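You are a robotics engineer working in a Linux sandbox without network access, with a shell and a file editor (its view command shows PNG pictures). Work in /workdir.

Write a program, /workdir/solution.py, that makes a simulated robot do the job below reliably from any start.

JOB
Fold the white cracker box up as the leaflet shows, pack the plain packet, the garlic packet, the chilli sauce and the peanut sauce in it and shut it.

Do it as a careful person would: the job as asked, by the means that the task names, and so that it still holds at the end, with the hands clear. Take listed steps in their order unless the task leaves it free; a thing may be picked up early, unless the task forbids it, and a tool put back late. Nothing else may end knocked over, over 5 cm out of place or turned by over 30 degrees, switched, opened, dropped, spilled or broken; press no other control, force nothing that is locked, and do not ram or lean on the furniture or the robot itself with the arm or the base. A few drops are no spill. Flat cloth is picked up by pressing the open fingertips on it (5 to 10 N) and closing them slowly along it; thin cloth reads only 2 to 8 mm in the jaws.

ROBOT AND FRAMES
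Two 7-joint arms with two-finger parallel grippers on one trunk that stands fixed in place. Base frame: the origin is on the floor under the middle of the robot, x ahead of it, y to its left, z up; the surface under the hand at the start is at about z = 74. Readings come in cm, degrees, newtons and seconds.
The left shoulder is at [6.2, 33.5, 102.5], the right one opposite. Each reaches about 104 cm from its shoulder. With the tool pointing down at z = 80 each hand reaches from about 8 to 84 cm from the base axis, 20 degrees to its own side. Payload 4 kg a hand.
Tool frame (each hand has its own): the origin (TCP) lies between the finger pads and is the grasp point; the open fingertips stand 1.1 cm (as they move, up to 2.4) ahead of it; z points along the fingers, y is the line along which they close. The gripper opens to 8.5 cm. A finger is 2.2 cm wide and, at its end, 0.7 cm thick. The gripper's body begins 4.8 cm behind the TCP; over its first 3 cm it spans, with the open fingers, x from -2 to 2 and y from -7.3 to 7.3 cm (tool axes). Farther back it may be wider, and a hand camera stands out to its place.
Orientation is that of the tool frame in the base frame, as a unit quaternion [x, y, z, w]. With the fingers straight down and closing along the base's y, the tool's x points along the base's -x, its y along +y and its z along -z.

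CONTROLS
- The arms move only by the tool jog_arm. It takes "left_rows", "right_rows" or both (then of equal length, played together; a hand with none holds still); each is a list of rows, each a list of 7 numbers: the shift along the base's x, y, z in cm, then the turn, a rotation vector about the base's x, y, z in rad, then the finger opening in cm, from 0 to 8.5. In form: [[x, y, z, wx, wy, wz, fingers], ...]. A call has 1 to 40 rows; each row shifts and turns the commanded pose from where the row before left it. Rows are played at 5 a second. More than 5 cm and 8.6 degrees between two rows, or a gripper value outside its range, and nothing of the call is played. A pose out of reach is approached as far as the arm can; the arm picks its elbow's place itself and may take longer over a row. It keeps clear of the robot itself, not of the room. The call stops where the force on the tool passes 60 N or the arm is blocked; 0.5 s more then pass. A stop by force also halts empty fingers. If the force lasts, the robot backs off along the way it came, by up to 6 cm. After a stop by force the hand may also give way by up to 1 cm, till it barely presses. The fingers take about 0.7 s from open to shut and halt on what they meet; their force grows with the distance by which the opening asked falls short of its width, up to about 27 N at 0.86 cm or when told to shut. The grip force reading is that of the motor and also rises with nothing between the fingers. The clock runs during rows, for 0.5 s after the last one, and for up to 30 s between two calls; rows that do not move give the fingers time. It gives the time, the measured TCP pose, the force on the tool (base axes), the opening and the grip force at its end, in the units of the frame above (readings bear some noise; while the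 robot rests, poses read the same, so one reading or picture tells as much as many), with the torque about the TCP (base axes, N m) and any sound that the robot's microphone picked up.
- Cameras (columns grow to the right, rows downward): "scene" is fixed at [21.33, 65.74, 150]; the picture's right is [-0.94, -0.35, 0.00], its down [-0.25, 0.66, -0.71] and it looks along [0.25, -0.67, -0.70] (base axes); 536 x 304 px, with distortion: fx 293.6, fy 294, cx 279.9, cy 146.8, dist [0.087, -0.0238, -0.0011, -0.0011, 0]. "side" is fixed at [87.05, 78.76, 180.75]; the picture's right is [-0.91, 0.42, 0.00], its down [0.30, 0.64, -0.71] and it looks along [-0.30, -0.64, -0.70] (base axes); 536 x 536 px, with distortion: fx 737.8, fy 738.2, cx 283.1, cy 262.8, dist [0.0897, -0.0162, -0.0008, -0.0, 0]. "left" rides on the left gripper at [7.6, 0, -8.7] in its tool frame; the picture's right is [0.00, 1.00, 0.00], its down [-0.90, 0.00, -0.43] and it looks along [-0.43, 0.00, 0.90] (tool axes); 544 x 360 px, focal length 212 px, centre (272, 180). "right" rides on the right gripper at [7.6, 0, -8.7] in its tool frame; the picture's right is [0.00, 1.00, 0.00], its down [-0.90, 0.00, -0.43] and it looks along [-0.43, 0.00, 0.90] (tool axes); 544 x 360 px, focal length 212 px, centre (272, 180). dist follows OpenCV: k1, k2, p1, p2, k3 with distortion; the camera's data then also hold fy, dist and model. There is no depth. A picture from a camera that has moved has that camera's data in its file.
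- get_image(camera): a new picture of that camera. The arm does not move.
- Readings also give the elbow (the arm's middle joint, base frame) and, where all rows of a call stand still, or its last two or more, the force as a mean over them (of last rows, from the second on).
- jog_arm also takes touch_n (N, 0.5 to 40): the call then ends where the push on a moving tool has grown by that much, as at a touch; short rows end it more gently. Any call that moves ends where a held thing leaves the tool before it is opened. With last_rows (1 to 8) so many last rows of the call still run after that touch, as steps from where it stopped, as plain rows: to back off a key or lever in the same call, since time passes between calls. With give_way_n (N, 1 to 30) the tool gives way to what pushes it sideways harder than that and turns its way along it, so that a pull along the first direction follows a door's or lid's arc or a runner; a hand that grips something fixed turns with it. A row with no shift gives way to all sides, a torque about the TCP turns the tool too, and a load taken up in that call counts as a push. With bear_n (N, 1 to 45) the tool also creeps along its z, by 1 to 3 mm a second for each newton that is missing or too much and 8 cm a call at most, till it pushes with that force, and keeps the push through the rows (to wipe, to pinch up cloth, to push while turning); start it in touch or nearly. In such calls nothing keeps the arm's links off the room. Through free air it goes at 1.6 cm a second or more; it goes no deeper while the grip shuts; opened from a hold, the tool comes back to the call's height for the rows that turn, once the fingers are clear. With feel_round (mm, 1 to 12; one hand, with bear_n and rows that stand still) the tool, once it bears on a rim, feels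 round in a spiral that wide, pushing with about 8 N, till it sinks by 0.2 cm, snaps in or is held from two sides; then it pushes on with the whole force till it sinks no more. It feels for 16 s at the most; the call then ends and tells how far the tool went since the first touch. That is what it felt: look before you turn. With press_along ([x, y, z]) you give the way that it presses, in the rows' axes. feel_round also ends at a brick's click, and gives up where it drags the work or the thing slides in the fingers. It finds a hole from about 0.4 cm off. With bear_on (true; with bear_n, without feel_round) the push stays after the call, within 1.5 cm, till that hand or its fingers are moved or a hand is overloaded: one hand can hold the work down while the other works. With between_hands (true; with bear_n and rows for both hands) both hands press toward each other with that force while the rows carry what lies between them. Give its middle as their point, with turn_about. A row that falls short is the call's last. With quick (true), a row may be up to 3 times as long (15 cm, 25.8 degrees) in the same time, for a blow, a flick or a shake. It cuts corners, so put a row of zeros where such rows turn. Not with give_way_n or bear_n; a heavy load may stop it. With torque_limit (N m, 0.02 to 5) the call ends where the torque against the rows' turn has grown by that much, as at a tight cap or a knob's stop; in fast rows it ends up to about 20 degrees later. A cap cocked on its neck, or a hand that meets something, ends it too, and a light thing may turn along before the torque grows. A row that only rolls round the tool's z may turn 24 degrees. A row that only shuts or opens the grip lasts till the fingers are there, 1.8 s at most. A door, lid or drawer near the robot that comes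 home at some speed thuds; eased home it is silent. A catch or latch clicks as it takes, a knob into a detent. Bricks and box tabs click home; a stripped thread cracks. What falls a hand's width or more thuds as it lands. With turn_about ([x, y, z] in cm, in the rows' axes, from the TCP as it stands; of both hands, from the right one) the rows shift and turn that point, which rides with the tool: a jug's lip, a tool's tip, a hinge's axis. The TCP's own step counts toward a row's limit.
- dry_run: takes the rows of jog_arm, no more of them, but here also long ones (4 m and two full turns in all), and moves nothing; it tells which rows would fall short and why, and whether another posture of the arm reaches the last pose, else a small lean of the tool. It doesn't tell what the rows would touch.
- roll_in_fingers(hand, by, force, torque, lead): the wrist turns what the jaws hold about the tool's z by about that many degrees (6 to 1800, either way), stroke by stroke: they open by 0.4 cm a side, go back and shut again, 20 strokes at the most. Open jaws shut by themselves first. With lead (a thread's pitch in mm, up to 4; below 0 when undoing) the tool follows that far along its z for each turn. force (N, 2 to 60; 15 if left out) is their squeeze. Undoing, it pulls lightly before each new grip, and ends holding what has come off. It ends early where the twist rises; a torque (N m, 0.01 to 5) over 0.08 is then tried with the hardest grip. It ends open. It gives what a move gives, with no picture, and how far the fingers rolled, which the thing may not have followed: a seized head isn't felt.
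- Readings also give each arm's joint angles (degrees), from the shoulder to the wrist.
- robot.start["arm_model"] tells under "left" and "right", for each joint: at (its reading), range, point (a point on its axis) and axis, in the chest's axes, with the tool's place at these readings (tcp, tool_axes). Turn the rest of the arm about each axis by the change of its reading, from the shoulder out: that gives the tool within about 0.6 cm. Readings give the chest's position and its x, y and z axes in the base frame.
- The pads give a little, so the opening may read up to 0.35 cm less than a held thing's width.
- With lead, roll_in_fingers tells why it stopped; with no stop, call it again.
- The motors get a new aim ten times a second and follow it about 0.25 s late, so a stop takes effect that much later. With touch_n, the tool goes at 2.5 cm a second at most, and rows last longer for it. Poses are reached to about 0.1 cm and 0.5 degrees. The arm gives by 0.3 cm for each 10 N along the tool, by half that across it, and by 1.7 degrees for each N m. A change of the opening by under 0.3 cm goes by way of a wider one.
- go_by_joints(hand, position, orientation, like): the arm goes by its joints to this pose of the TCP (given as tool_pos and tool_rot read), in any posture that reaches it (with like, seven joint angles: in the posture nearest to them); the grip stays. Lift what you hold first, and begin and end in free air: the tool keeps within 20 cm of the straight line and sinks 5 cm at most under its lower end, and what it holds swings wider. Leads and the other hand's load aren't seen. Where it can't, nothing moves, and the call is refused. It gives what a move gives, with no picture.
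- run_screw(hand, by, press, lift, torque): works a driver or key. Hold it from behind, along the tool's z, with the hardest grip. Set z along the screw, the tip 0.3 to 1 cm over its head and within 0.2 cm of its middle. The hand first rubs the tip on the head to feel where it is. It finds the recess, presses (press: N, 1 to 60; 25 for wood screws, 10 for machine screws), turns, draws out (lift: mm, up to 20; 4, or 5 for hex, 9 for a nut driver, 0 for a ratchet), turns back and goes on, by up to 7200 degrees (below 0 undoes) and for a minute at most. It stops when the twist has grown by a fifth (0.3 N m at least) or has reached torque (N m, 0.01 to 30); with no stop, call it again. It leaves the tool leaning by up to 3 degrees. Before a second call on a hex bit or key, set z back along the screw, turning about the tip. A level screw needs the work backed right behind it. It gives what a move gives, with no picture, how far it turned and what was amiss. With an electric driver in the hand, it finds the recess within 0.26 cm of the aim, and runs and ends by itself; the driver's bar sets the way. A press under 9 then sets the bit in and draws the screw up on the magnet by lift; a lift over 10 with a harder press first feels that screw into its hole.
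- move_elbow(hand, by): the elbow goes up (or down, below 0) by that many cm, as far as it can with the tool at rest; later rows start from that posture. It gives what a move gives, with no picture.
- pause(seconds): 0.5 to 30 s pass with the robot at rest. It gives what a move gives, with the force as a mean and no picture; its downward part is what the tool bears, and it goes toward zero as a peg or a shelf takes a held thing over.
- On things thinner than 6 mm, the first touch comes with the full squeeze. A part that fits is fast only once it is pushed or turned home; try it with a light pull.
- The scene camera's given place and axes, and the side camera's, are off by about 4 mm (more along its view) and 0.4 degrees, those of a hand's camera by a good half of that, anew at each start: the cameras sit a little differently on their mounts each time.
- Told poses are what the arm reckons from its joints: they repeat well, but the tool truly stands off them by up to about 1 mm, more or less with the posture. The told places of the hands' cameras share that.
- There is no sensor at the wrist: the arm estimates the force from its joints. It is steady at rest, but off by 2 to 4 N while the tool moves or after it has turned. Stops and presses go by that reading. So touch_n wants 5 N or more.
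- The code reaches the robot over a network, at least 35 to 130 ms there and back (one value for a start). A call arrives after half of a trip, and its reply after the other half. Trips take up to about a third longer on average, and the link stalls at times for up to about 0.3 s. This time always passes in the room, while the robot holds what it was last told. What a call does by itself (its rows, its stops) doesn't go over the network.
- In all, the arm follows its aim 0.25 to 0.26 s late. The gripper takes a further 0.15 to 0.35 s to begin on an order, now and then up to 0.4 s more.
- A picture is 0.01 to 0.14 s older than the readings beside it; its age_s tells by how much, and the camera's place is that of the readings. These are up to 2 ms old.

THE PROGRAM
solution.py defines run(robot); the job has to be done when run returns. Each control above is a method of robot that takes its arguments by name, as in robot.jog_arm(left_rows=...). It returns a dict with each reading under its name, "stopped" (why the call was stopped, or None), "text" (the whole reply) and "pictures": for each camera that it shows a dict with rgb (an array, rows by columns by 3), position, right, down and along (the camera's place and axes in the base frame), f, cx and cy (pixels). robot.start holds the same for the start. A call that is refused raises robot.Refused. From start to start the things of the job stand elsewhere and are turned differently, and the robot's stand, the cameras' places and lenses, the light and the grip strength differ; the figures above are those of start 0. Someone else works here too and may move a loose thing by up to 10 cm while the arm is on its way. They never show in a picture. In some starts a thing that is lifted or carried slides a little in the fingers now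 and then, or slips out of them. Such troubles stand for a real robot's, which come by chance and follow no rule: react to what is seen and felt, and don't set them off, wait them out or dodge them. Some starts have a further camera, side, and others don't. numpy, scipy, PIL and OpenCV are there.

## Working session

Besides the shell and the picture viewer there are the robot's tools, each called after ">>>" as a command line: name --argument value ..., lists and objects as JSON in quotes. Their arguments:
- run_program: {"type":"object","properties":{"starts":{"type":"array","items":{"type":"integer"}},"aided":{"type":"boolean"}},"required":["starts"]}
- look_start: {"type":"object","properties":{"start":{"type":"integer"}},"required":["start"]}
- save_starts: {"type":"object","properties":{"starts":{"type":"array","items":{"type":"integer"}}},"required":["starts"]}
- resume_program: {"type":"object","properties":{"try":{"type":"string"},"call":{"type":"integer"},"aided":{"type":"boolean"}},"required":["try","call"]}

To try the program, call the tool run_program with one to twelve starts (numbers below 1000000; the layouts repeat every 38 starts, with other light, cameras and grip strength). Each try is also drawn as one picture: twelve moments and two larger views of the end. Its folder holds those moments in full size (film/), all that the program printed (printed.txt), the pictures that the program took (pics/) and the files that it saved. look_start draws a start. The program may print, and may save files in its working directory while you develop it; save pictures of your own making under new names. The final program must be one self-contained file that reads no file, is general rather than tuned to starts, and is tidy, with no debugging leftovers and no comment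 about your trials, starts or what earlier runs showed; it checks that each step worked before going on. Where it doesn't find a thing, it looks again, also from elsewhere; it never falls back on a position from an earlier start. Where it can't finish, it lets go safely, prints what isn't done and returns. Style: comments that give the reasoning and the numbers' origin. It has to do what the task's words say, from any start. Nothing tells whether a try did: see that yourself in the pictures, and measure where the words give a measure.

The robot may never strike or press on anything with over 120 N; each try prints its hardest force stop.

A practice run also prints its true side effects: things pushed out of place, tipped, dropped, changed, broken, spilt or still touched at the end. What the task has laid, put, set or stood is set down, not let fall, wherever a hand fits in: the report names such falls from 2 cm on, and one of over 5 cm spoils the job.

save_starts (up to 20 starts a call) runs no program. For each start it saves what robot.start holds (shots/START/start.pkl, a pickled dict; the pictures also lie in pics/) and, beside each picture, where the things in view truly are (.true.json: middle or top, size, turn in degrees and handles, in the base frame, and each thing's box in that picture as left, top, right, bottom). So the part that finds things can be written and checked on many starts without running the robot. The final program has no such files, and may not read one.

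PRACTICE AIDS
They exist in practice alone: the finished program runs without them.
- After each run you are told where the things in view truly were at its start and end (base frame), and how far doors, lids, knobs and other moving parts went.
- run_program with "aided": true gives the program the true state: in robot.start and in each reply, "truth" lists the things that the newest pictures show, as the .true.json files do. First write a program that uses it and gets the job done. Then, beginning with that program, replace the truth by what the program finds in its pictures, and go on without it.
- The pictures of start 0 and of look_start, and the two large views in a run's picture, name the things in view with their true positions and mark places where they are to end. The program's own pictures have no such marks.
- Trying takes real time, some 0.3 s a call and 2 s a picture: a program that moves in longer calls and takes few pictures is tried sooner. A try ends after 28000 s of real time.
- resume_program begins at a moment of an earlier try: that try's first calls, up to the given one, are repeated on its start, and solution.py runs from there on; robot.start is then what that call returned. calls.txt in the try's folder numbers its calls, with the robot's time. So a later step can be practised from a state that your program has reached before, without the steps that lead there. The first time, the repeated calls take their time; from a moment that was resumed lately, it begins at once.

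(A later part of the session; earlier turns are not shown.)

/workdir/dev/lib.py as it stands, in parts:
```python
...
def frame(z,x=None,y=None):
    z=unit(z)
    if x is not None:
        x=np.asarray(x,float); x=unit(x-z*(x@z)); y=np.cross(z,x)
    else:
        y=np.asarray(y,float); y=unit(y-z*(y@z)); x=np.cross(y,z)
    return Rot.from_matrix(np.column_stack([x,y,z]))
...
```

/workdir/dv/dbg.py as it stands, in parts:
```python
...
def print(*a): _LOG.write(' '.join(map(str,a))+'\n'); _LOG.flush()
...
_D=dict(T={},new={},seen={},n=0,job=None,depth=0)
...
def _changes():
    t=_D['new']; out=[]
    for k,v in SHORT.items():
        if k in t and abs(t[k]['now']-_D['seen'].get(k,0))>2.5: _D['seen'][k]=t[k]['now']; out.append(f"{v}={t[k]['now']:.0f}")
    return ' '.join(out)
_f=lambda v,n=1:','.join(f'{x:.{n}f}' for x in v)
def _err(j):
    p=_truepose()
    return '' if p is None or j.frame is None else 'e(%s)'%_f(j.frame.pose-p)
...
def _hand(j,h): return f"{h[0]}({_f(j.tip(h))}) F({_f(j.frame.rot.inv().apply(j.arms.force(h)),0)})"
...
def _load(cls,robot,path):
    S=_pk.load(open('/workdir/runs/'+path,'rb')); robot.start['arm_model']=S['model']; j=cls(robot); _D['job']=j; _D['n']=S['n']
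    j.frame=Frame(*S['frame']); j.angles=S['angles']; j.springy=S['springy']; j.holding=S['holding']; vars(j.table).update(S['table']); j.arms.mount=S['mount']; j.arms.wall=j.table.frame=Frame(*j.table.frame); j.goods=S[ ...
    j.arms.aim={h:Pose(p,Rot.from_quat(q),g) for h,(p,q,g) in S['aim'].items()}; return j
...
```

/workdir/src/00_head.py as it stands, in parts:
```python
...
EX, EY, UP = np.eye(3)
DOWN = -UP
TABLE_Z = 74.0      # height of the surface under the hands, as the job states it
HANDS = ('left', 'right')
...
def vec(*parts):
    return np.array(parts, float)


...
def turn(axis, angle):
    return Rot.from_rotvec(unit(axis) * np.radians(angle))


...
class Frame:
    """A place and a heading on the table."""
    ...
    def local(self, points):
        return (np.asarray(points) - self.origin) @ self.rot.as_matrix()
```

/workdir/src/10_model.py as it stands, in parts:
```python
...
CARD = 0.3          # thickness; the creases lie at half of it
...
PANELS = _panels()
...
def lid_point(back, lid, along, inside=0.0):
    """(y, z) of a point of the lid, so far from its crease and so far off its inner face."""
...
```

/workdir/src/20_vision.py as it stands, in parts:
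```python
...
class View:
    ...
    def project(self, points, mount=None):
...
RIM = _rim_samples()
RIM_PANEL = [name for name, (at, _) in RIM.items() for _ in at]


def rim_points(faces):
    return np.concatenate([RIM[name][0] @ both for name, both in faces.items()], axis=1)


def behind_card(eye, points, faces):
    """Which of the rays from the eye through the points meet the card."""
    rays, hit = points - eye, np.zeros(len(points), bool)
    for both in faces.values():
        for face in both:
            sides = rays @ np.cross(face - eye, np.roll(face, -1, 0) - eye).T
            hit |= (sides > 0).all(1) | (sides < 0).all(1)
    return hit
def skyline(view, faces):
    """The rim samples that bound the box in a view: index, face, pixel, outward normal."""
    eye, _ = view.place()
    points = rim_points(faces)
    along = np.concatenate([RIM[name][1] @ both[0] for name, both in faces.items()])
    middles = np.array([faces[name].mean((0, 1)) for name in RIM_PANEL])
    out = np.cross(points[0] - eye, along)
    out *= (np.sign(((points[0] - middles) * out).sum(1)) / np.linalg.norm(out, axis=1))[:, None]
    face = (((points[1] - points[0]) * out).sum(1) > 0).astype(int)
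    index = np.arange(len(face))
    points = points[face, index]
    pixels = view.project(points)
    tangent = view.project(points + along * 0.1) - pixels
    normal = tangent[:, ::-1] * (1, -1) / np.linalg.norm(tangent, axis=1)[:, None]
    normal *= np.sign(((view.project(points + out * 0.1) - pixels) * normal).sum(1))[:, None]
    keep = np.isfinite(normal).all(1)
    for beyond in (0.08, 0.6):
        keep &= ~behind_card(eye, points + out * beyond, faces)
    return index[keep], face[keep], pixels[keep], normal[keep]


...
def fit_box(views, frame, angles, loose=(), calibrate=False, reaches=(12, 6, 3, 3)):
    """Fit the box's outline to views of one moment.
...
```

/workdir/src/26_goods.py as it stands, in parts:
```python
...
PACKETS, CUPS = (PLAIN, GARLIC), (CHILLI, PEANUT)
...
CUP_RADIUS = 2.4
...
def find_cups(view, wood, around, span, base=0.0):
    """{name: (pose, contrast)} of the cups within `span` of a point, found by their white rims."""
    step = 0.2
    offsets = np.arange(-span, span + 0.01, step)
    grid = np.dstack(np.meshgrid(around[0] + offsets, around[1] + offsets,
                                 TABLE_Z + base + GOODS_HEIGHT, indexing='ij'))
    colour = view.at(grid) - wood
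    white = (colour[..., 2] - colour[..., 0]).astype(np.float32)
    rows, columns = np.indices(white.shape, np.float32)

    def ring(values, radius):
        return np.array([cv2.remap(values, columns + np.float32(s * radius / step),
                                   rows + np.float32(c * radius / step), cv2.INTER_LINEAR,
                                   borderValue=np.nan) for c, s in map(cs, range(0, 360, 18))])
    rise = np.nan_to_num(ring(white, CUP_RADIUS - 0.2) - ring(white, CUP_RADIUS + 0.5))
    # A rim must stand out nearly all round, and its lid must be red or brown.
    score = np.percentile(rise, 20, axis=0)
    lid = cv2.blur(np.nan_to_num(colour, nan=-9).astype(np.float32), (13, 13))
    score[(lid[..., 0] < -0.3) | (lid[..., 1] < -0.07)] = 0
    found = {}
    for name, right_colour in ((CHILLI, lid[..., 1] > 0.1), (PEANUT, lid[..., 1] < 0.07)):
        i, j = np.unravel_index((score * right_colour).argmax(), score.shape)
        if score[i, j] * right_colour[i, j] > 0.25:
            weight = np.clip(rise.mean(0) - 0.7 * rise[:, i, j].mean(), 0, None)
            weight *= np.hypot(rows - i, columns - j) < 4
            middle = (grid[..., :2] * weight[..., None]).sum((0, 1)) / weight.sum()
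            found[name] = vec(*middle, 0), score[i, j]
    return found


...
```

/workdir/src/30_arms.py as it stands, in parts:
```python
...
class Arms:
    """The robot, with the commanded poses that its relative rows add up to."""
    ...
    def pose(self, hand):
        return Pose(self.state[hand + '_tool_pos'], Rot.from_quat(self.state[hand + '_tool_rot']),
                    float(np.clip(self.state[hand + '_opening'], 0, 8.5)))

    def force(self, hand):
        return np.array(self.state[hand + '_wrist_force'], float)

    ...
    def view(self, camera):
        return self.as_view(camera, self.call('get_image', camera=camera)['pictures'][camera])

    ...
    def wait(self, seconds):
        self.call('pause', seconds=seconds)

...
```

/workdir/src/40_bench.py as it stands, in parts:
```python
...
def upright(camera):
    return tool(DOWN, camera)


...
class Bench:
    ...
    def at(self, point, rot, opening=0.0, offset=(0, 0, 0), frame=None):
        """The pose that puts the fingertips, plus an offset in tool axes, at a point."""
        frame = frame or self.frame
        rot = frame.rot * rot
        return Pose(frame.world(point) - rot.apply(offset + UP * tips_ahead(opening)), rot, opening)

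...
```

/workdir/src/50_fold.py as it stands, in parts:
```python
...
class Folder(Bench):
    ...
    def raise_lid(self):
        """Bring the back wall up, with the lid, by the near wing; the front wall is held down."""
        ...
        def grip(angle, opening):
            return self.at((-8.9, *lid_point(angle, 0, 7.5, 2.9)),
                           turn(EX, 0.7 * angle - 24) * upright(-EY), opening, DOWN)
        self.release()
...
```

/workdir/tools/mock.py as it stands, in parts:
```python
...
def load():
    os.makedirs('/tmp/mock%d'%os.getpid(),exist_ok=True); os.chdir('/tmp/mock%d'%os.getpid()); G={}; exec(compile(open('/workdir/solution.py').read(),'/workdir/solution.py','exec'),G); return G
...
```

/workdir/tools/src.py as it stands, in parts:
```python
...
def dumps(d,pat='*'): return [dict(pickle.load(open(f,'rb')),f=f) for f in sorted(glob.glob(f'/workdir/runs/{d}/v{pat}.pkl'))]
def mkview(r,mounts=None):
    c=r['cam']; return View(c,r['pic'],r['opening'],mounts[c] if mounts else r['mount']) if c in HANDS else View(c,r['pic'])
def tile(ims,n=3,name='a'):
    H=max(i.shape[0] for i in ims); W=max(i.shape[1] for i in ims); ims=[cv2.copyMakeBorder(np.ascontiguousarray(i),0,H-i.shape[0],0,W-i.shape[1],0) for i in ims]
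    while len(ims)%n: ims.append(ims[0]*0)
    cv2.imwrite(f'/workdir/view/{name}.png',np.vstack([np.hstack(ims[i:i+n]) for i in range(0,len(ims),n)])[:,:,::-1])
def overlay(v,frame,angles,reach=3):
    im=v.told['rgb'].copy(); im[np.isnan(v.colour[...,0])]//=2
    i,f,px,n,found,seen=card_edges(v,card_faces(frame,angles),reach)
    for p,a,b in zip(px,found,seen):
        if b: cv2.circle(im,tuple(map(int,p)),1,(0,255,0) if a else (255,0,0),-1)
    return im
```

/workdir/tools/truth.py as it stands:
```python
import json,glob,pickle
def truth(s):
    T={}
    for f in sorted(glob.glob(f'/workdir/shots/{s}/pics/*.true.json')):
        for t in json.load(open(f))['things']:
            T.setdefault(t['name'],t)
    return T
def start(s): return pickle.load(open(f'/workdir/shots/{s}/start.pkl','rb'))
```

```bash
cd /workdir; export OMP_NUM_THREADS=1 && cat > /tmp/a.py <<'EOF'
import sys; sys.path.insert(0,'/workdir/tools')
from src import *
ims=[]
for k in ('266','291','320','325','344','310'):
    r=dumps('049_start0',k+'*')[0]; v=mkview(r); print(k,{str(n):round(float(a)) for n,a in r['angles'].items() if n in r['springy']}); ims.append(overlay(v,Frame(*r['frame']),r['angles']))
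tile(ims)
EOF
python3 /tmp/a.py
```

```text
266 {"('wing', 1)": 108, "('wing', -1)": 106, 'flap': 89, 'back': 30, 'lid': -6}
291 {"('wing', 1)": 107, "('wing', -1)": 106, 'flap': 89, 'back': 27, 'lid': -6}
320 {"('wing', 1)": 108, "('wing', -1)": 107, 'flap': 87, 'back': 27, 'lid': -7}
325 {"('wing', 1)": 106, "('wing', -1)": 108, 'flap': 86, 'back': 27, 'lid': -7}
344 {"('wing', 1)": 106, "('wing', -1)": 108, 'flap': 86, 'back': 88, 'lid': 92}
310 {"('wing', 1)": 108, "('wing', -1)": 107, 'flap': 87, 'back': 27, 'lid': -7}
```

View /workdir/view/a.png

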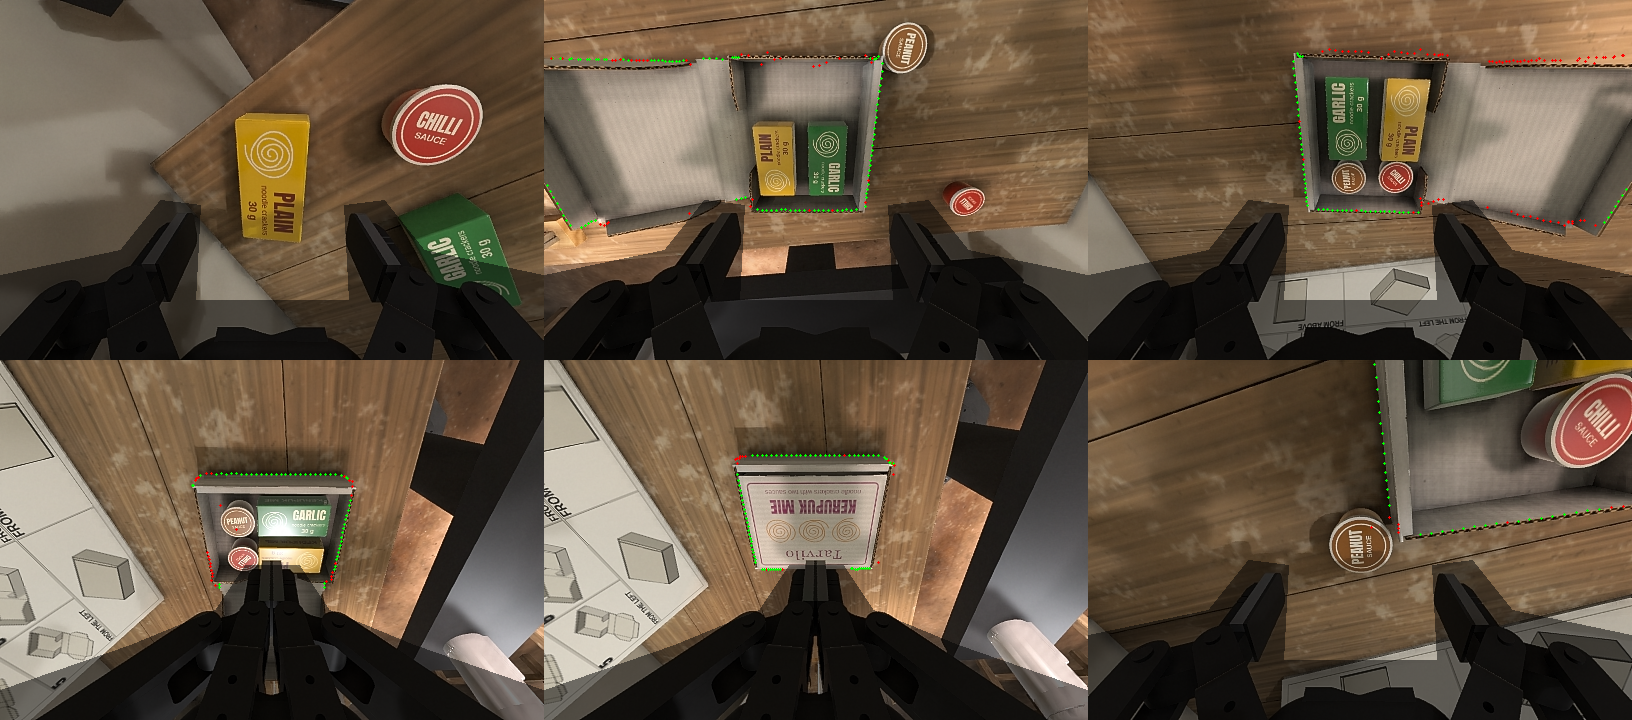

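```bash
cd /workdir && export OMP_NUM_THREADS=1 && cat > tools/t10.py <<'EOF'
"""box fit error on dumped hand views"""
import sys; sys.path.insert(0,'/workdir/tools')
from src import *
def tp(T):
    b=T.get('white cracker box'); p={k:np.array(v['pivot'][:2]) for k,v in T.items() if 'pivot' in v}; yaw=b['yaw']
    for a,c,o in(('left side','right side',0),('front wall','back wall',90)):
        if a in p and c in p: d=p[c]-p[a]; yaw=np.clip(np.degrees(np.arctan2(d[1],d[0]))-o,b['yaw']-.5,b['yaw']+.5); break
    return vec(*b['centre'][:2],yaw)
N={('side',-1):'left side',('side',1):'right side',('wing',-1):'left lid wing',('wing',1):'right lid wing','flap':'lid flap','back':'back wall','lid':'lid','front':'front wall','top':'wall top'}
rows=[]
for d in sys.argv[1:]:
    for r in dumps(d):
        if r['cam'] not in HANDS or not r['angles'] or 'white cracker box' not in r['truth']: continue
        t=tp(r['truth'])
        if np.abs(t-r['frame']).max()>2.5: continue
        f,a,m,s=fit_box([mkview(r)],Frame(*r['frame']),r['angles'],r['springy'])
        if m<30: continue
        stage=0 if 'inner' not in a else 1 if 'back' not in a else 2
        rows.append((stage,*Frame(*t).local(f.origin)[:2],f.yaw-t[2],m/s,np.mean([a[k]-r['T'][N[k]]['now'] for k in r['springy'] if k in N and k[0] in('side','wing') and N[k] in r['T']] or [0])))
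rows=np.array(rows)
for s in range(3):
    R=rows[rows[:,0]==s,1:]
    if len(R): print(s,len(R),'mean',R.mean(0),'rms',np.sqrt((R[:,:3]**2).mean(0)),'max',np.abs(R[:,:3]).max(0))
EOF
python3 tools/t10.py 047_start0 047_start33 049_start0 042_start12 042_start21; python3 - <<'EOF'
p='/workdir/src/20_vision.py'; s=open(p).read()
s=s.replace('''RIM_PANEL = [name for name, (at, _) in RIM.items() for _ in at]
''','''RIM_PANEL = [name for name, (at, _) in RIM.items() for _ in at]


def _on_crease(name):
    """Which rim samples of a panel lie on its own crease or on that of a panel hanging on it."""
    points = RIM[name][0] @ np.array(PANELS[name][3])
    creases = [(crease, outward) for other, (parent, crease, outward, _) in PANELS.items()
               if name in (other, parent) and crease is not None]
    return np.any([np.abs((points - crease[:2]) @ outward[:2]) < 0.1 for crease, outward in creases]
                  + [np.zeros(len(points), bool)], axis=0)


RIM_CUT = ~np.concatenate([_on_crease(name) for name in PANELS])
''')
s=s.replace('''    face = (((points[1] - points[0]) * out).sum(1) > 0).astype(int)
    index = np.arange(len(face))
    points = points[face, index]
''','''    outer = (((points[1] - points[0]) * out).sum(1) > 0).astype(int)
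    # A cut edge is as brown as the wood, so there the white ends with the face that is seen.
    facing = (((points[1] - points[0]) * (eye - points[0])).sum(1) > 0).astype(int)
    face, index = np.where(RIM_CUT, facing, outer), np.arange(len(outer))
    points, outmost = points[face, index], points[outer, index]
''')
s=s.replace("behind_card(eye, points + out * beyond, faces)","behind_card(eye, outmost + out * beyond, faces)")
open(p,'w').write(s)
EOF
python3 tools/t10.py 047_start0 047_start33 049_start0 042_start12 042_start21
```

```text
0 49 mean [-0.13 -0.05 -0.16  0.67  3.84] rms [0.2  0.15 0.26] max [0.58 0.38 0.81]
1 13 mean [ 0.04 -0.1  -0.29  0.65  3.02] rms [0.27 0.13 0.68] max [0.47 0.3  1.26]
2 16 mean [ 0.09 -0.1  -0.05  0.66 11.35] rms [0.32 0.13 0.52] max [0.55 0.3  1.26]
0 49 mean [-0.11 -0.04 -0.12  0.71  0.98] rms [0.16 0.13 0.17] max [0.35 0.24 0.39]
1 13 mean [ 0.07 -0.07 -0.21  0.78  1.76] rms [0.16 0.11 0.53] max [0.48 0.18 1.45]
2 16 mean [ 0.08 -0.11 -0.04  0.76 11.13] rms [0.14 0.12 0.5 ] max [0.3  0.2  1.75]
```

```bash
cd /workdir && export OMP_NUM_THREADS=1 && python3 - <<'EOF'
p='/workdir/src/26_goods.py'; s=open(p).read()
s=s.replace('''    rise = np.nan_to_num(ring(white, CUP_RADIUS - 0.2) - ring(white, CUP_RADIUS + 0.5))
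''','''    # On the table a rim stands out from the wood round it; in the box, from its own lid.
    beside = ring(white, CUP_RADIUS + 0.5)
    if base:
        beside = np.minimum(beside, ring(white, CUP_RADIUS - 0.5))
    rise = np.nan_to_num(ring(white, CUP_RADIUS - 0.15) - beside)
''')
open(p,'w').write(s)
EOF
cat > /tmp/a.py <<'EOF'
import sys; sys.path.insert(0,'/workdir/tools')
from src import *
S=pickle.load(open('/workdir/runs/047_start0/s_lid.pkl','rb')); wood=S['table']['colour']['right']; print(wood)
for k in ('291','305','320','325','310'):
    r=dumps('049_start0',k+'*')[0]; v=mkview(r)
    c=find_cups(v,wood,r['frame'],10,CARD)
    print(k,{n[:2]:(p[:2]-r['T'][n]['centre'][:2],round(float(s),2)) for n,(p,s) in c.items()})
r=dumps('049_start0','320*')[0]; v=mkview(r); ims=[]
for n in CUPS:
    c=r['T'][n]['centre']; o=np.arange(-4,4.01,.05); g=np.dstack(np.meshgrid(c[0]+o,c[1]+o,TABLE_Z+CARD+3.4,indexing='ij'))
    col=v.at(g)-wood; rr=np.hypot(*np.meshgrid(o,o)); w=col[...,2]-col[...,0]
    print(n,[f'{x:.1f}:{np.nanmedian(col[...,0][abs(rr-x)<.06]):.2f}/{np.nanmedian(w[abs(rr-x)<.06]):.2f}' for x in np.arange(1.2,3.1,.15)])
EOF
python3 /tmp/a.py; grep -A12 '"peanut' shots/0/pics/*scene.true.json | tr -d ' \n' | cut -c1-500
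```

```text
[ 0.6  -0.03  4.61]
291 {}
305 {'ch': (array([ 0.08, -0.12]), 0.67)}
320 {'ch': (array([-0.01, -0.17]), 0.64), 'pe': (array([ 0.07, -0.19]), 0.42)}
325 {'pe': (array([ 0.22, -0.21]), 0.31)}
310 {}
chilli sauce ['1.2:0.54/-0.77', '1.3:0.63/-0.96', '1.5:0.64/-0.98', '1.6:0.43/-0.66', '1.8:0.18/-0.17', '1.9:0.12/-0.05', '2.1:0.02/0.11', '2.2:-0.20/0.38', '2.4:-0.27/0.27', '2.5:-0.28/-0.38', '2.7:-0.30/-0.45', '2.8:-0.32/-0.52', '3.0:-0.31/-0.58']
peanut sauce ['1.2:0.35/-0.59', '1.3:0.36/-0.71', '1.5:0.28/-0.56', '1.6:0.13/-0.22', '1.8:0.03/-0.10', '1.9:-0.02/0.04', '2.1:-0.11/0.22', '2.2:-0.30/0.29', '2.4:-0.33/0.35', '2.5:-0.36/0.24', '2.7:-0.38/0.03', '2.8:-0.39/-0.08', '3.0:-0.40/-0.12']
{"time_s":0.0,"things":[{"name":"whitecrackerbox","centre":[42.6,1.0,74.1],"size":[19.3,16.3,0.3],"yaw":7.0,"tilt":0,"foot_top_z":[74.0,74.3],"box":[254,146,320,191]},{"name":"plainpacket","centre":[37.1,-39.3,75.7],"size":[10.0,5.0,3.4],"yaw":-35.0,"tilt":0,"foot_top_z":[74.0,77.4],"box":[320,91,344,113]},{"name":"whitecrackerboxinside","top":[42.6,1.2,74.3],"size":[16.6,12.6],"yaw":7.0},{"name":"garlicpacket","centre":[51.4,-29.9,75.7],"size":[10.0,5.0,3.4],"yaw":180.0,"tilt":0,"foot_top_z":[7
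```

```bash
cd /workdir && export OMP_NUM_THREADS=1 && python3 - <<'EOF'
p='/workdir/src/26_goods.py'; s=open(p).read()
s=s.replace('''    beside = ring(white, CUP_RADIUS + 0.5)
    if base:
        beside = np.minimum(beside, ring(white, CUP_RADIUS - 0.5))
    rise = np.nan_to_num(ring(white, CUP_RADIUS - 0.15) - beside)
''','''    rise = np.nan_to_num(ring(white, CUP_RADIUS - 0.2)
                         - ring(white, CUP_RADIUS + (-0.9 if base else 0.5)))
''')
open(p,'w').write(s)
EOF
python3 /tmp/a.py | head -6; grep -o '"name": *"[a-z]* sauce"[^}]*' shots/0/pics/*scene.true.json | head -2; python3 -c "
import json,glob
for t in json.load(open(glob.glob('/workdir/shots/0/pics/*scene.true.json')[0]))['things']:
    if 'sauce' in t['name'] or 'leaflet' in t['name']: print(t)"
```

```text
[ 0.6  -0.03  4.61]
291 {}
305 {'ch': (array([ 0.04, -0.13]), 0.75)}
320 {'ch': (array([ 0.04, -0.14]), 1.11), 'pe': (array([ 0.08, -0.22]), 0.79)}
325 {'pe': (array([ 0.14, -0.24]), 0.29)}
310 {}
"name": "chilli sauce", "centre": [38.8, -28.4, 75.7], "size": [4.8, 4.8, 3.4], "yaw": 44.0, "tilt": 0, "foot_top_z": [74.0, 77.4], "box": [315, 109, 328, 123]
"name": "peanut sauce", "centre": [59.7, -17.4, 75.7], "size": [4.8, 4.8, 3.4], "yaw": 169.0, "tilt": 0, "foot_top_z": [74.0, 77.4], "box": [256, 114, 269, 127]
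{'name': 'chilli sauce', 'centre': [38.8, -28.4, 75.7], 'size': [4.8, 4.8, 3.4], 'yaw': 44.0, 'tilt': 0, 'foot_top_z': [74.0, 77.4], 'box': [315, 109, 328, 123]}
{'name': 'peanut sauce', 'centre': [59.7, -17.4, 75.7], 'size': [4.8, 4.8, 3.4], 'yaw': 169.0, 'tilt': 0, 'foot_top_z': [74.0, 77.4], 'box': [256, 114, 269, 127]}
```

```bash
cd /workdir && export OMP_NUM_THREADS=1 && python3 - <<'EOF'
p='/workdir/src/50_fold.py'; s=open(p).read()
s=s.replace('''            return self.at((-8.9, *lid_point(angle, 0, 7.5, 2.9)),
                           turn(EX, 0.7 * angle - 24) * upright(-EY), opening, DOWN)''','''            # The pads keep the wing's inward lean. The wrist cannot follow the whole swing, so
            # the wing turns a little between them.
            rot = turn(EX, angle) * turn(EY, 9) * turn(EX, -0.3 * angle - 24) * upright(-EY)
            return self.at((-8.75, *lid_point(angle, 0, 7.5, 2.9)), rot, opening, DOWN)''')
open(p,'w').write(s)
EOF
cat > dv/fine.py <<'EOF'
def fine(j,n=2):
    old=Arms.jog
    def jog(self,hand,*p,**k):
        if len(p)<=n or k: r=old(self,hand,*p,**k); show(j,hand); return r
        for i in range(0,len(p),n): r=old(self,hand,*p[i:i+n]); show(j,hand)
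        return r
    Arms.jog=jog
def show(j,hand): print('  ',_hand(j,hand),f"g{j.arms.pose(hand).opening:.1f}",'oF',_f(j.frame.rot.inv().apply(j.arms.force(HANDS[hand=='left'])),0),_err(j),'tilt',_D['new'].get('white cracker box',{}).get('tilt'),_changes())
EOF
cat > dv/e1.py <<'EOF'
def run(robot):
    j=_load(Packer,robot,'047_start0/s_wings.pkl')
    for w in (-1,1): j.angles['wing',w]=101.; j.springy.discard(('wing',w))
    fine(j,3); j.raise_lid()
    j.arms.wait(10); show(j,'left')
EOF
./build fine.py e1.py
```

```text
(no output)
```

>>> resume_program --try "047_start0" --call 233 --aided true

```text
start 0: the program ran to its end; ended at 539 s after 29 calls; force stops 0; side effects: none; picture: runs/050_start0/film.png
truly, at the start (base frame, cm): white cracker box middle [42.6, 1.0, 74.1], turned 7.0 degrees; plain packet middle [37.1, -39.3, 75.7], turned -35.0 degrees; white cracker box inside top [42.6, 1.2, 74.3], turned 7.0 degrees; garlic packet middle [51.4, -29.9, 75.7], turned 180.0 degrees; chilli sauce middle [38.8, -28.4, 75.7], turned 44.0 degrees; peanut sauce middle [59.7, -17.4, 75.7], turned 169.0 degrees; white cracker box left side middle [30.6, -0.6, 74.1], turned to -0.0 degrees (shut 90.0, open 0.0); white cracker box back wall middle [41.2, 11.5, 74.1], turned to -0.0 degrees (shut 90.0, open 0.0); white cracker box left back ear middle [29.3, 9.9, 74.1], turned to 0.0 degrees (shut 90.0, open 0.0); white cracker box front wall middle [44.0, -9.5, 74.1], turned to -0.0 degrees (shut 90.0, open 0.0); white cracker box left front ear middle [32.0, -11.2, 74.1], turned to -0.0 degrees (shut 90.0, open 0.0); white cracker box wall top middle [44.3, -12.2, 74.1], turned to -0.0 degrees (shut 90.0, open 0.0); white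 cracker box right side middle [54.6, 2.5, 74.1], turned to 0.0 degrees (shut 90.0, open 0.0); white cracker box lid middle [39.9, 21.4, 74.1], turned to -0.0 degrees (shut 90.0, open 0.0); white cracker box right back ear middle [53.2, 13.0, 74.1], turned to 0.0 degrees (shut 90.0, open 0.0); white cracker box left lid wing middle [28.9, 20.3, 74.1], turned to 0.0 degrees (shut 90.0, open 0.0)
truly, at the end (base frame, cm): white cracker box middle [50.0, -5.4, 74.1], turned -6.0 degrees; plain packet middle [37.1, -39.3, 75.7], turned -35.0 degrees; white cracker box inside top [50.0, -5.2, 74.3], turned -6.0 degrees; garlic packet middle [51.4, -29.9, 75.7], turned 180.0 degrees; chilli sauce middle [38.8, -28.4, 75.7], turned 44.0 degrees; peanut sauce middle [59.7, -17.4, 75.7], turned 169.0 degrees; white cracker box wall top middle [49.2, -13.2, 78.9], turned to 92.6 degrees (shut 90.0, open 0.0); white cracker box front wall middle [49.2, -13.5, 76.6], turned to 89.4 degrees (shut 90.0, open 0.0); white cracker box left front ear middle [42.5, -12.5, 76.5], turned to 89.6 degrees (shut 90.0, open 0.0); white cracker box inner wall middle [49.3, -12.8, 76.6], turned to 86.5 degrees (shut 90.0, open 0.0); white cracker box lid flap middle [52.7, 20.6, 83.9], turned to 84.7 degrees (shut 90.0, open 0.0); white cracker box left lid wing middle [43.1, 14.6, 80.9], turned to 97.7 degrees (shut 90.0, open 0.0); white cracker box right front ear middle [55.9, -13.8, 76.5], turned to 89.6 degrees (shut 90.0, open 0.0); white cracker box lid middle [52.0, 14.2, 79.1], turned to -1.0 degrees (shut 90.0, open 0.0); white cracker box right lid wing middle [60.8, 12.8, 80.8], turned to 100.9 degrees (shut 90.0, open 0.0); white cracker box left side middle [40.4, -4.4, 76.6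], turned to 90.1 degrees (shut 90.0, open 0.0)
truly, parts that move: white cracker box left side turns from 90 (shut) to 0 (open) degrees: -0 at the start, -0 to 161.3 on the way, 90.1 at the end; white cracker box back wall turns from 90 (shut) to 0 (open) degrees: -0 at the start, -0.2 to 23.8 on the way, 23.8 at the end; white cracker box left back ear turns from 90 (shut) to 0 (open) degrees: 0 at the start, -78.9 to 158.9 on the way, 91.9 at the end; white cracker box front wall turns from 90 (shut) to 0 (open) degrees: -0 at the start, -0 to 91.6 on the way, 89.4 at the end; white cracker box left front ear turns from 90 (shut) to 0 (open) degrees: -0 at the start, -78.9 to 140.6 on the way, 89.6 at the end; white cracker box wall top turns from 90 (shut) to 0 (open) degrees: -0 at the start, -0 to 98.1 on the way, 92.6 at the end; white cracker box right side turns from 90 (shut) to 0 (open) degrees: 0 at the start, 0 to 161.3 on the way, 90.1 at the end; white cracker box lid turns from 90 (shut) to 0 (open) degrees: -0 at the start, -1 to 10.5 on the way, -1 at the end
```

```bash
cd /workdir; cat runs/050_start0/log.txt | cut -c1-200
```

```text
   r(-0.8,14.8,3.0) F(3,0,0) g0.0 oF -3,1,-3 e(0.3,-0.2,-0.6) tilt 0 LS=90 RS=90 LBE=92 RBE=87 IW=87 LW=101 RW=101 FL=85
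   r(-0.7,14.7,20.1) F(2,1,0) g0.0 oF -2,0,-3 e(0.3,-0.2,-0.6) tilt 0 WT=92
   r(-2.9,-16.0,22.1) F(1,1,0) g0.0 oF -3,-0,-3 e(0.3,-0.2,-0.4) tilt 0 LFE=90 RFE=90 FW=89
   l(-3.9,24.0,18.0) F(-1,1,-3) g0.0 oF 0,1,-1 e(0.3,-0.2,-0.4) tilt 0 
   r(1.8,-9.2,18.0) F(1,-0,-1) g0.0 oF -2,0,-4 e(0.3,-0.2,-0.3) tilt 0 
240 look r e(0.1,-0.0,-0.1) 111/137  
   r(3.0,-6.9,6.0) F(2,1,0) g0.0 oF -2,0,-4 e(0.1,-0.0,-0.3) tilt 0 
   r(3.1,-6.9,5.6) F(-2,-1,16) g0.0 oF -2,-0,-3 e(0.1,-0.1,-0.6) tilt 0 
   r(3.1,-6.8,5.6) F(1,1,26) g0.0 oF -2,0,-3 e(0.1,-0.1,-0.6) tilt 0 
   r(3.1,-6.8,5.5) F(1,1,31) g0.0 oF -3,0,-3 e(0.1,-0.1,-0.6) tilt 0 
244 pin r(3.1,-6.8,5.5) F(1,1,31) 
245 look l e(-0.1,0.1,-1.9) 90/139  
   l(-8.9,20.1,2.1) F(-1,-0,-3) g2.5 oF 1,2,31 e(-0.1,0.1,-1.4) tilt 0 
   l(-9.0,20.1,2.1) F(-4,2,-1) g0.3 oF 1,2,31 e(-0.2,0.1,-1.4) tilt 0 
   l(-9.0,19.6,5.0) F(-5,8,-4) g0.3 oF -1,0,30 e(-0.2,0.1,-1.4) tilt 3 
   l(-9.0,17.9,7.7) F(-6,9,-4) g0.3 oF 1,-1,31 e(-0.2,0.2,-1.4) tilt 2 LID=6
   l(-9.0,14.1,10.6) F(-5,7,-3) g0.3 oF 1,1,31 e(-0.2,0.2,-1.4) tilt 0 LID=2
   l(-8.9,10.8,11.9) F(-4,6,1) g0.3 oF 2,1,29 e(-0.2,0.2,-1.4) tilt 0 LW=98
   l(-8.8,14.5,10.1) F(-4,-2,-2) g0.3 oF 0,0,29 e(-0.3,0.2,-0.4) tilt 0 LID=10
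   l(-8.7,15.4,9.6) F(-2,-3,-2) g0.3 oF 1,0,29 e(-0.3,0.2,-0.4) tilt 0 
   l(-8.9,15.5,9.5) F(-2,0,-2) g2.5 oF 1,0,29 e(-0.3,0.2,-0.4) tilt 0 LID=-1
   l(-8.8,15.5,17.6) F(-3,1,-2) g2.5 oF 2,-1,30 e(-0.3,0.2,-0.7) tilt 0 
   r(3.0,-7.1,8.9) F(2,2,-1) g0.0 oF -2,1,-3 e(0.0,0.3,-0.7) tilt 0 
   r(3.0,-7.1,19.9) F(2,3,0) g0.0 oF -3,0,-3 e(0.0,0.3,-0.4) tilt 0 BW=24
   r(-2.9,-16.0,22.1) F(2,2,0) g0.0 oF -2,1,-3 e(0.0,0.3,-0.4) tilt 0 
   l(-1.9,14.0,28.0) F(-2,1,-3) g0.0 oF 1,1,0 e(0.0,0.3,-0.4) tilt 0 
261 look l e(0.0,-0.1,0.0) 109/141 BW~26 
261 raise_lid DONE t=527 
   l(-1.9,14.4,27.9) F(-2,-0,-3) g0.0 oF 2,-0,-1 e(0.0,-0.1,0.0) tilt 0 
```

```bash
cd /workdir && export OMP_NUM_THREADS=1 && cat > /tmp/a.py <<'EOF'
import sys; sys.path.insert(0,'/workdir/tools')
from src import *
ims=[]
for d,k in (('050_start0','245'),('047_start0','189'),('047_start0','195'),('050_start0','261')):
    r=dumps(d,k+'*')[0]; v=mkview(r); f,a,m,s=fit_box([v],Frame(*r['frame']),r['angles'],r['springy']); print(k,f.pose,r['frame'],r['truth'].get('white cracker box',{}).get('yaw'),{str(n):round(float(x)) for n,x in a.items() if n in r['springy']}); ims.append(cv2.resize(overlay(v,f,a),None,fx=1.4,fy=1.4))
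tile(ims,2)
EOF
python3 /tmp/a.py
```

```text
245 [50.01 -5.13 -6.38] [50.17 -5.34 -5.06] -5.0 {'flap': 85}
189 [51.43 -5.27 -4.9 ] [51.54 -4.78 -4.62] -5.0 {"('wing', 1)": 102}
195 [51.87 -5.33 -3.86] [51.1  -5.25 -5.63] -5.0 {"('wing', 1)": 104}
261 [50.02 -5.54 -5.88] [50.01 -5.13 -6.38] -6.0 {'flap': 87, 'back': 28, 'lid': -8}
```

View /workdir/view/a.png

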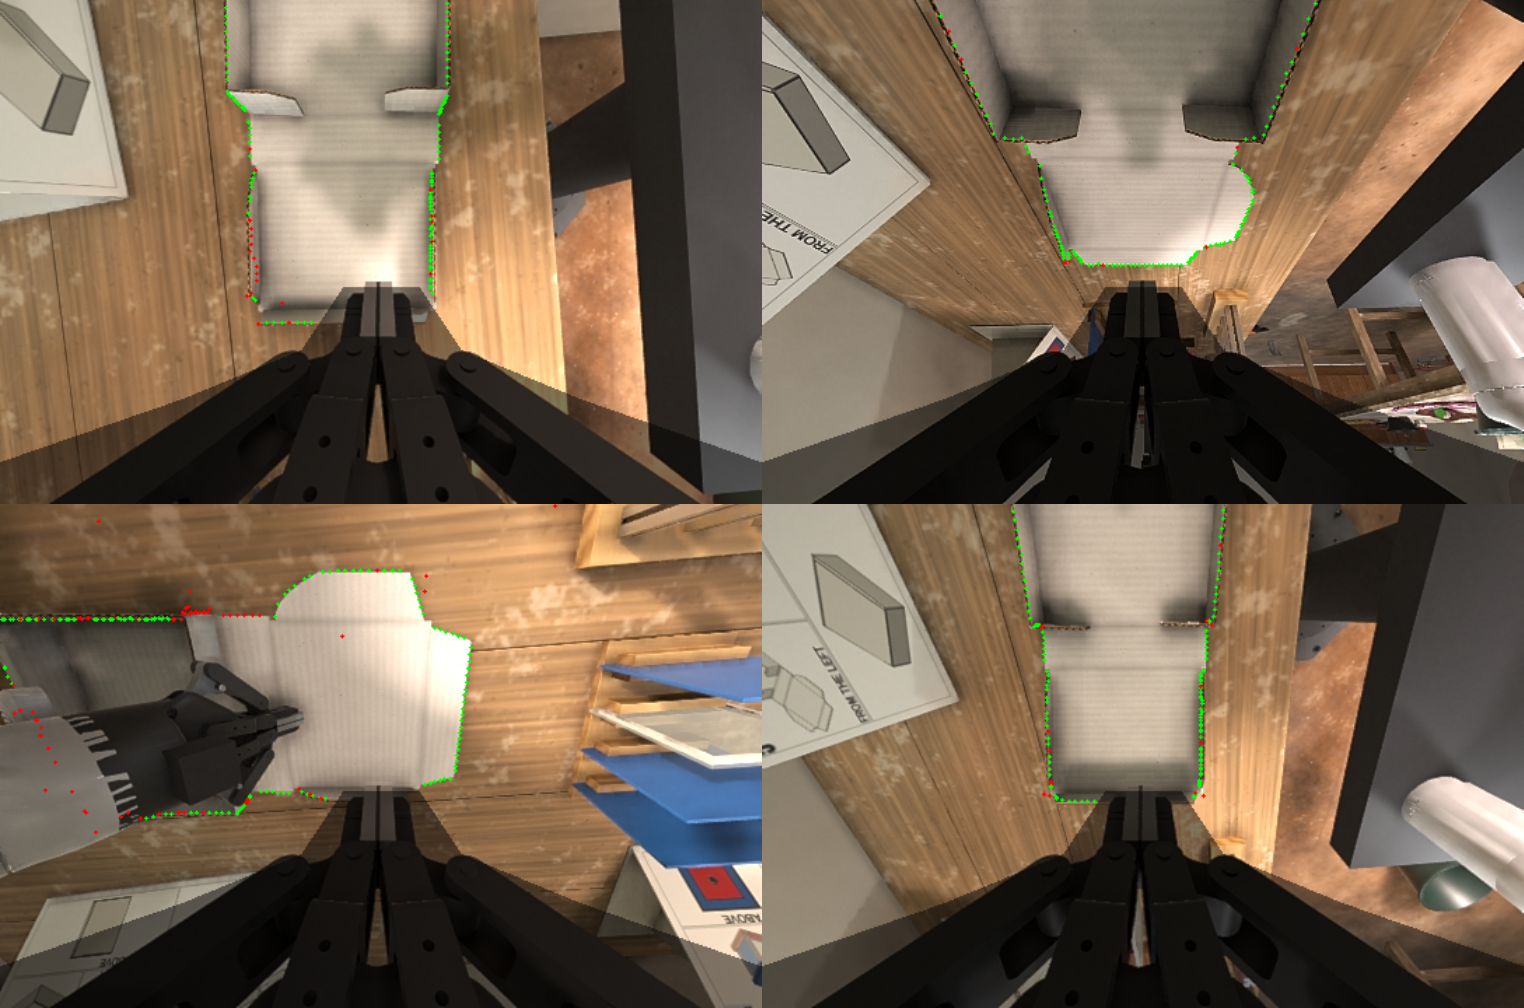

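```bash
cd /workdir && export OMP_NUM_THREADS=1 && cp src/20_vision.py /tmp/20_old.py && python3 - <<'EOF'
p='/workdir/src/20_vision.py'; s=open(p).read()
s=s.replace('''    # A cut edge is as brown as the wood, so there the white ends with the face that is seen.
    facing = (((points[1] - points[0]) * (eye - points[0])).sum(1) > 0).astype(int)
    face, index = np.where(RIM_CUT, facing, outer), np.arange(len(outer))
''','''    # A cut edge is as brown as the wood, so where it is in sight the white ends before it.
    across = points[0] - middles
    across -= along * (across * along).sum(1)[:, None]
    across -= thick * (across * thick).sum(1)[:, None]
    brown = RIM_CUT & (((eye - points[0]) * across).sum(1) > 0)
    face, index = np.where(brown, 1 - outer, outer), np.arange(len(outer))
    strips = view.project(points.mean(0)[brown])
''')
s=s.replace("    outer = (((points[1] - points[0]) * out).sum(1) > 0).astype(int)\n","    thick = (points[1] - points[0]) / CARD\n    outer = ((thick * out).sum(1) > 0).astype(int)\n")
s=s.replace("    keep = np.isfinite(normal).all(1)\n","    keep = np.isfinite(normal).all(1)\n    keep &= brown | ~(np.linalg.norm(pixels[:, None] - strips, axis=2) < 4).any(1)\n")
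open(p,'w').write(s)
EOF
python3 tools/t10.py 047_start0 047_start33 049_start0 050_start0 042_start12 042_start21; python3 /tmp/a.py; cp src/20_vision.py /tmp/20_new.py; cp /tmp/20_old.py src/20_vision.py;  python3 tools/t10.py 047_start0 047_start33 049_start0 050_start0 042_start12 042_start21; cp /tmp/20_new.py src/20_vision.py
```

```text
0 49 mean [-0.1  -0.05 -0.1   0.72  0.92] rms [0.16 0.13 0.15] max [0.35 0.23 0.39]
1 15 mean [ 0.05 -0.07 -0.25  0.78  0.99] rms [0.09 0.1  0.41] max [0.19 0.17 1.32]
2 17 mean [ 0.08 -0.08 -0.04  0.76 10.68] rms [0.13 0.14 0.54] max [0.3  0.32 2.  ]
245 [50.08 -5.26 -4.81] [50.17 -5.34 -5.06] -5.0 {'flap': 85}
189 [51.43 -5.29 -4.89] [51.54 -4.78 -4.62] -5.0 {"('wing', 1)": 102}
195 [51.59 -5.3  -4.48] [51.1  -5.25 -5.63] -5.0 {"('wing', 1)": 104}
261 [50.03 -5.49 -5.78] [50.01 -5.13 -6.38] -6.0 {'flap': 87, 'back': 28, 'lid': -8}
0 49 mean [-0.11 -0.04 -0.12  0.71  0.98] rms [0.16 0.13 0.17] max [0.35 0.24 0.39]
1 15 mean [ 0.06 -0.06 -0.31  0.77  1.53] rms [0.15 0.1  0.69] max [0.48 0.18 1.88]
2 17 mean [ 0.08 -0.11 -0.03  0.76 10.48] rms [0.14 0.12 0.49] max [0.3  0.2  1.75]
```

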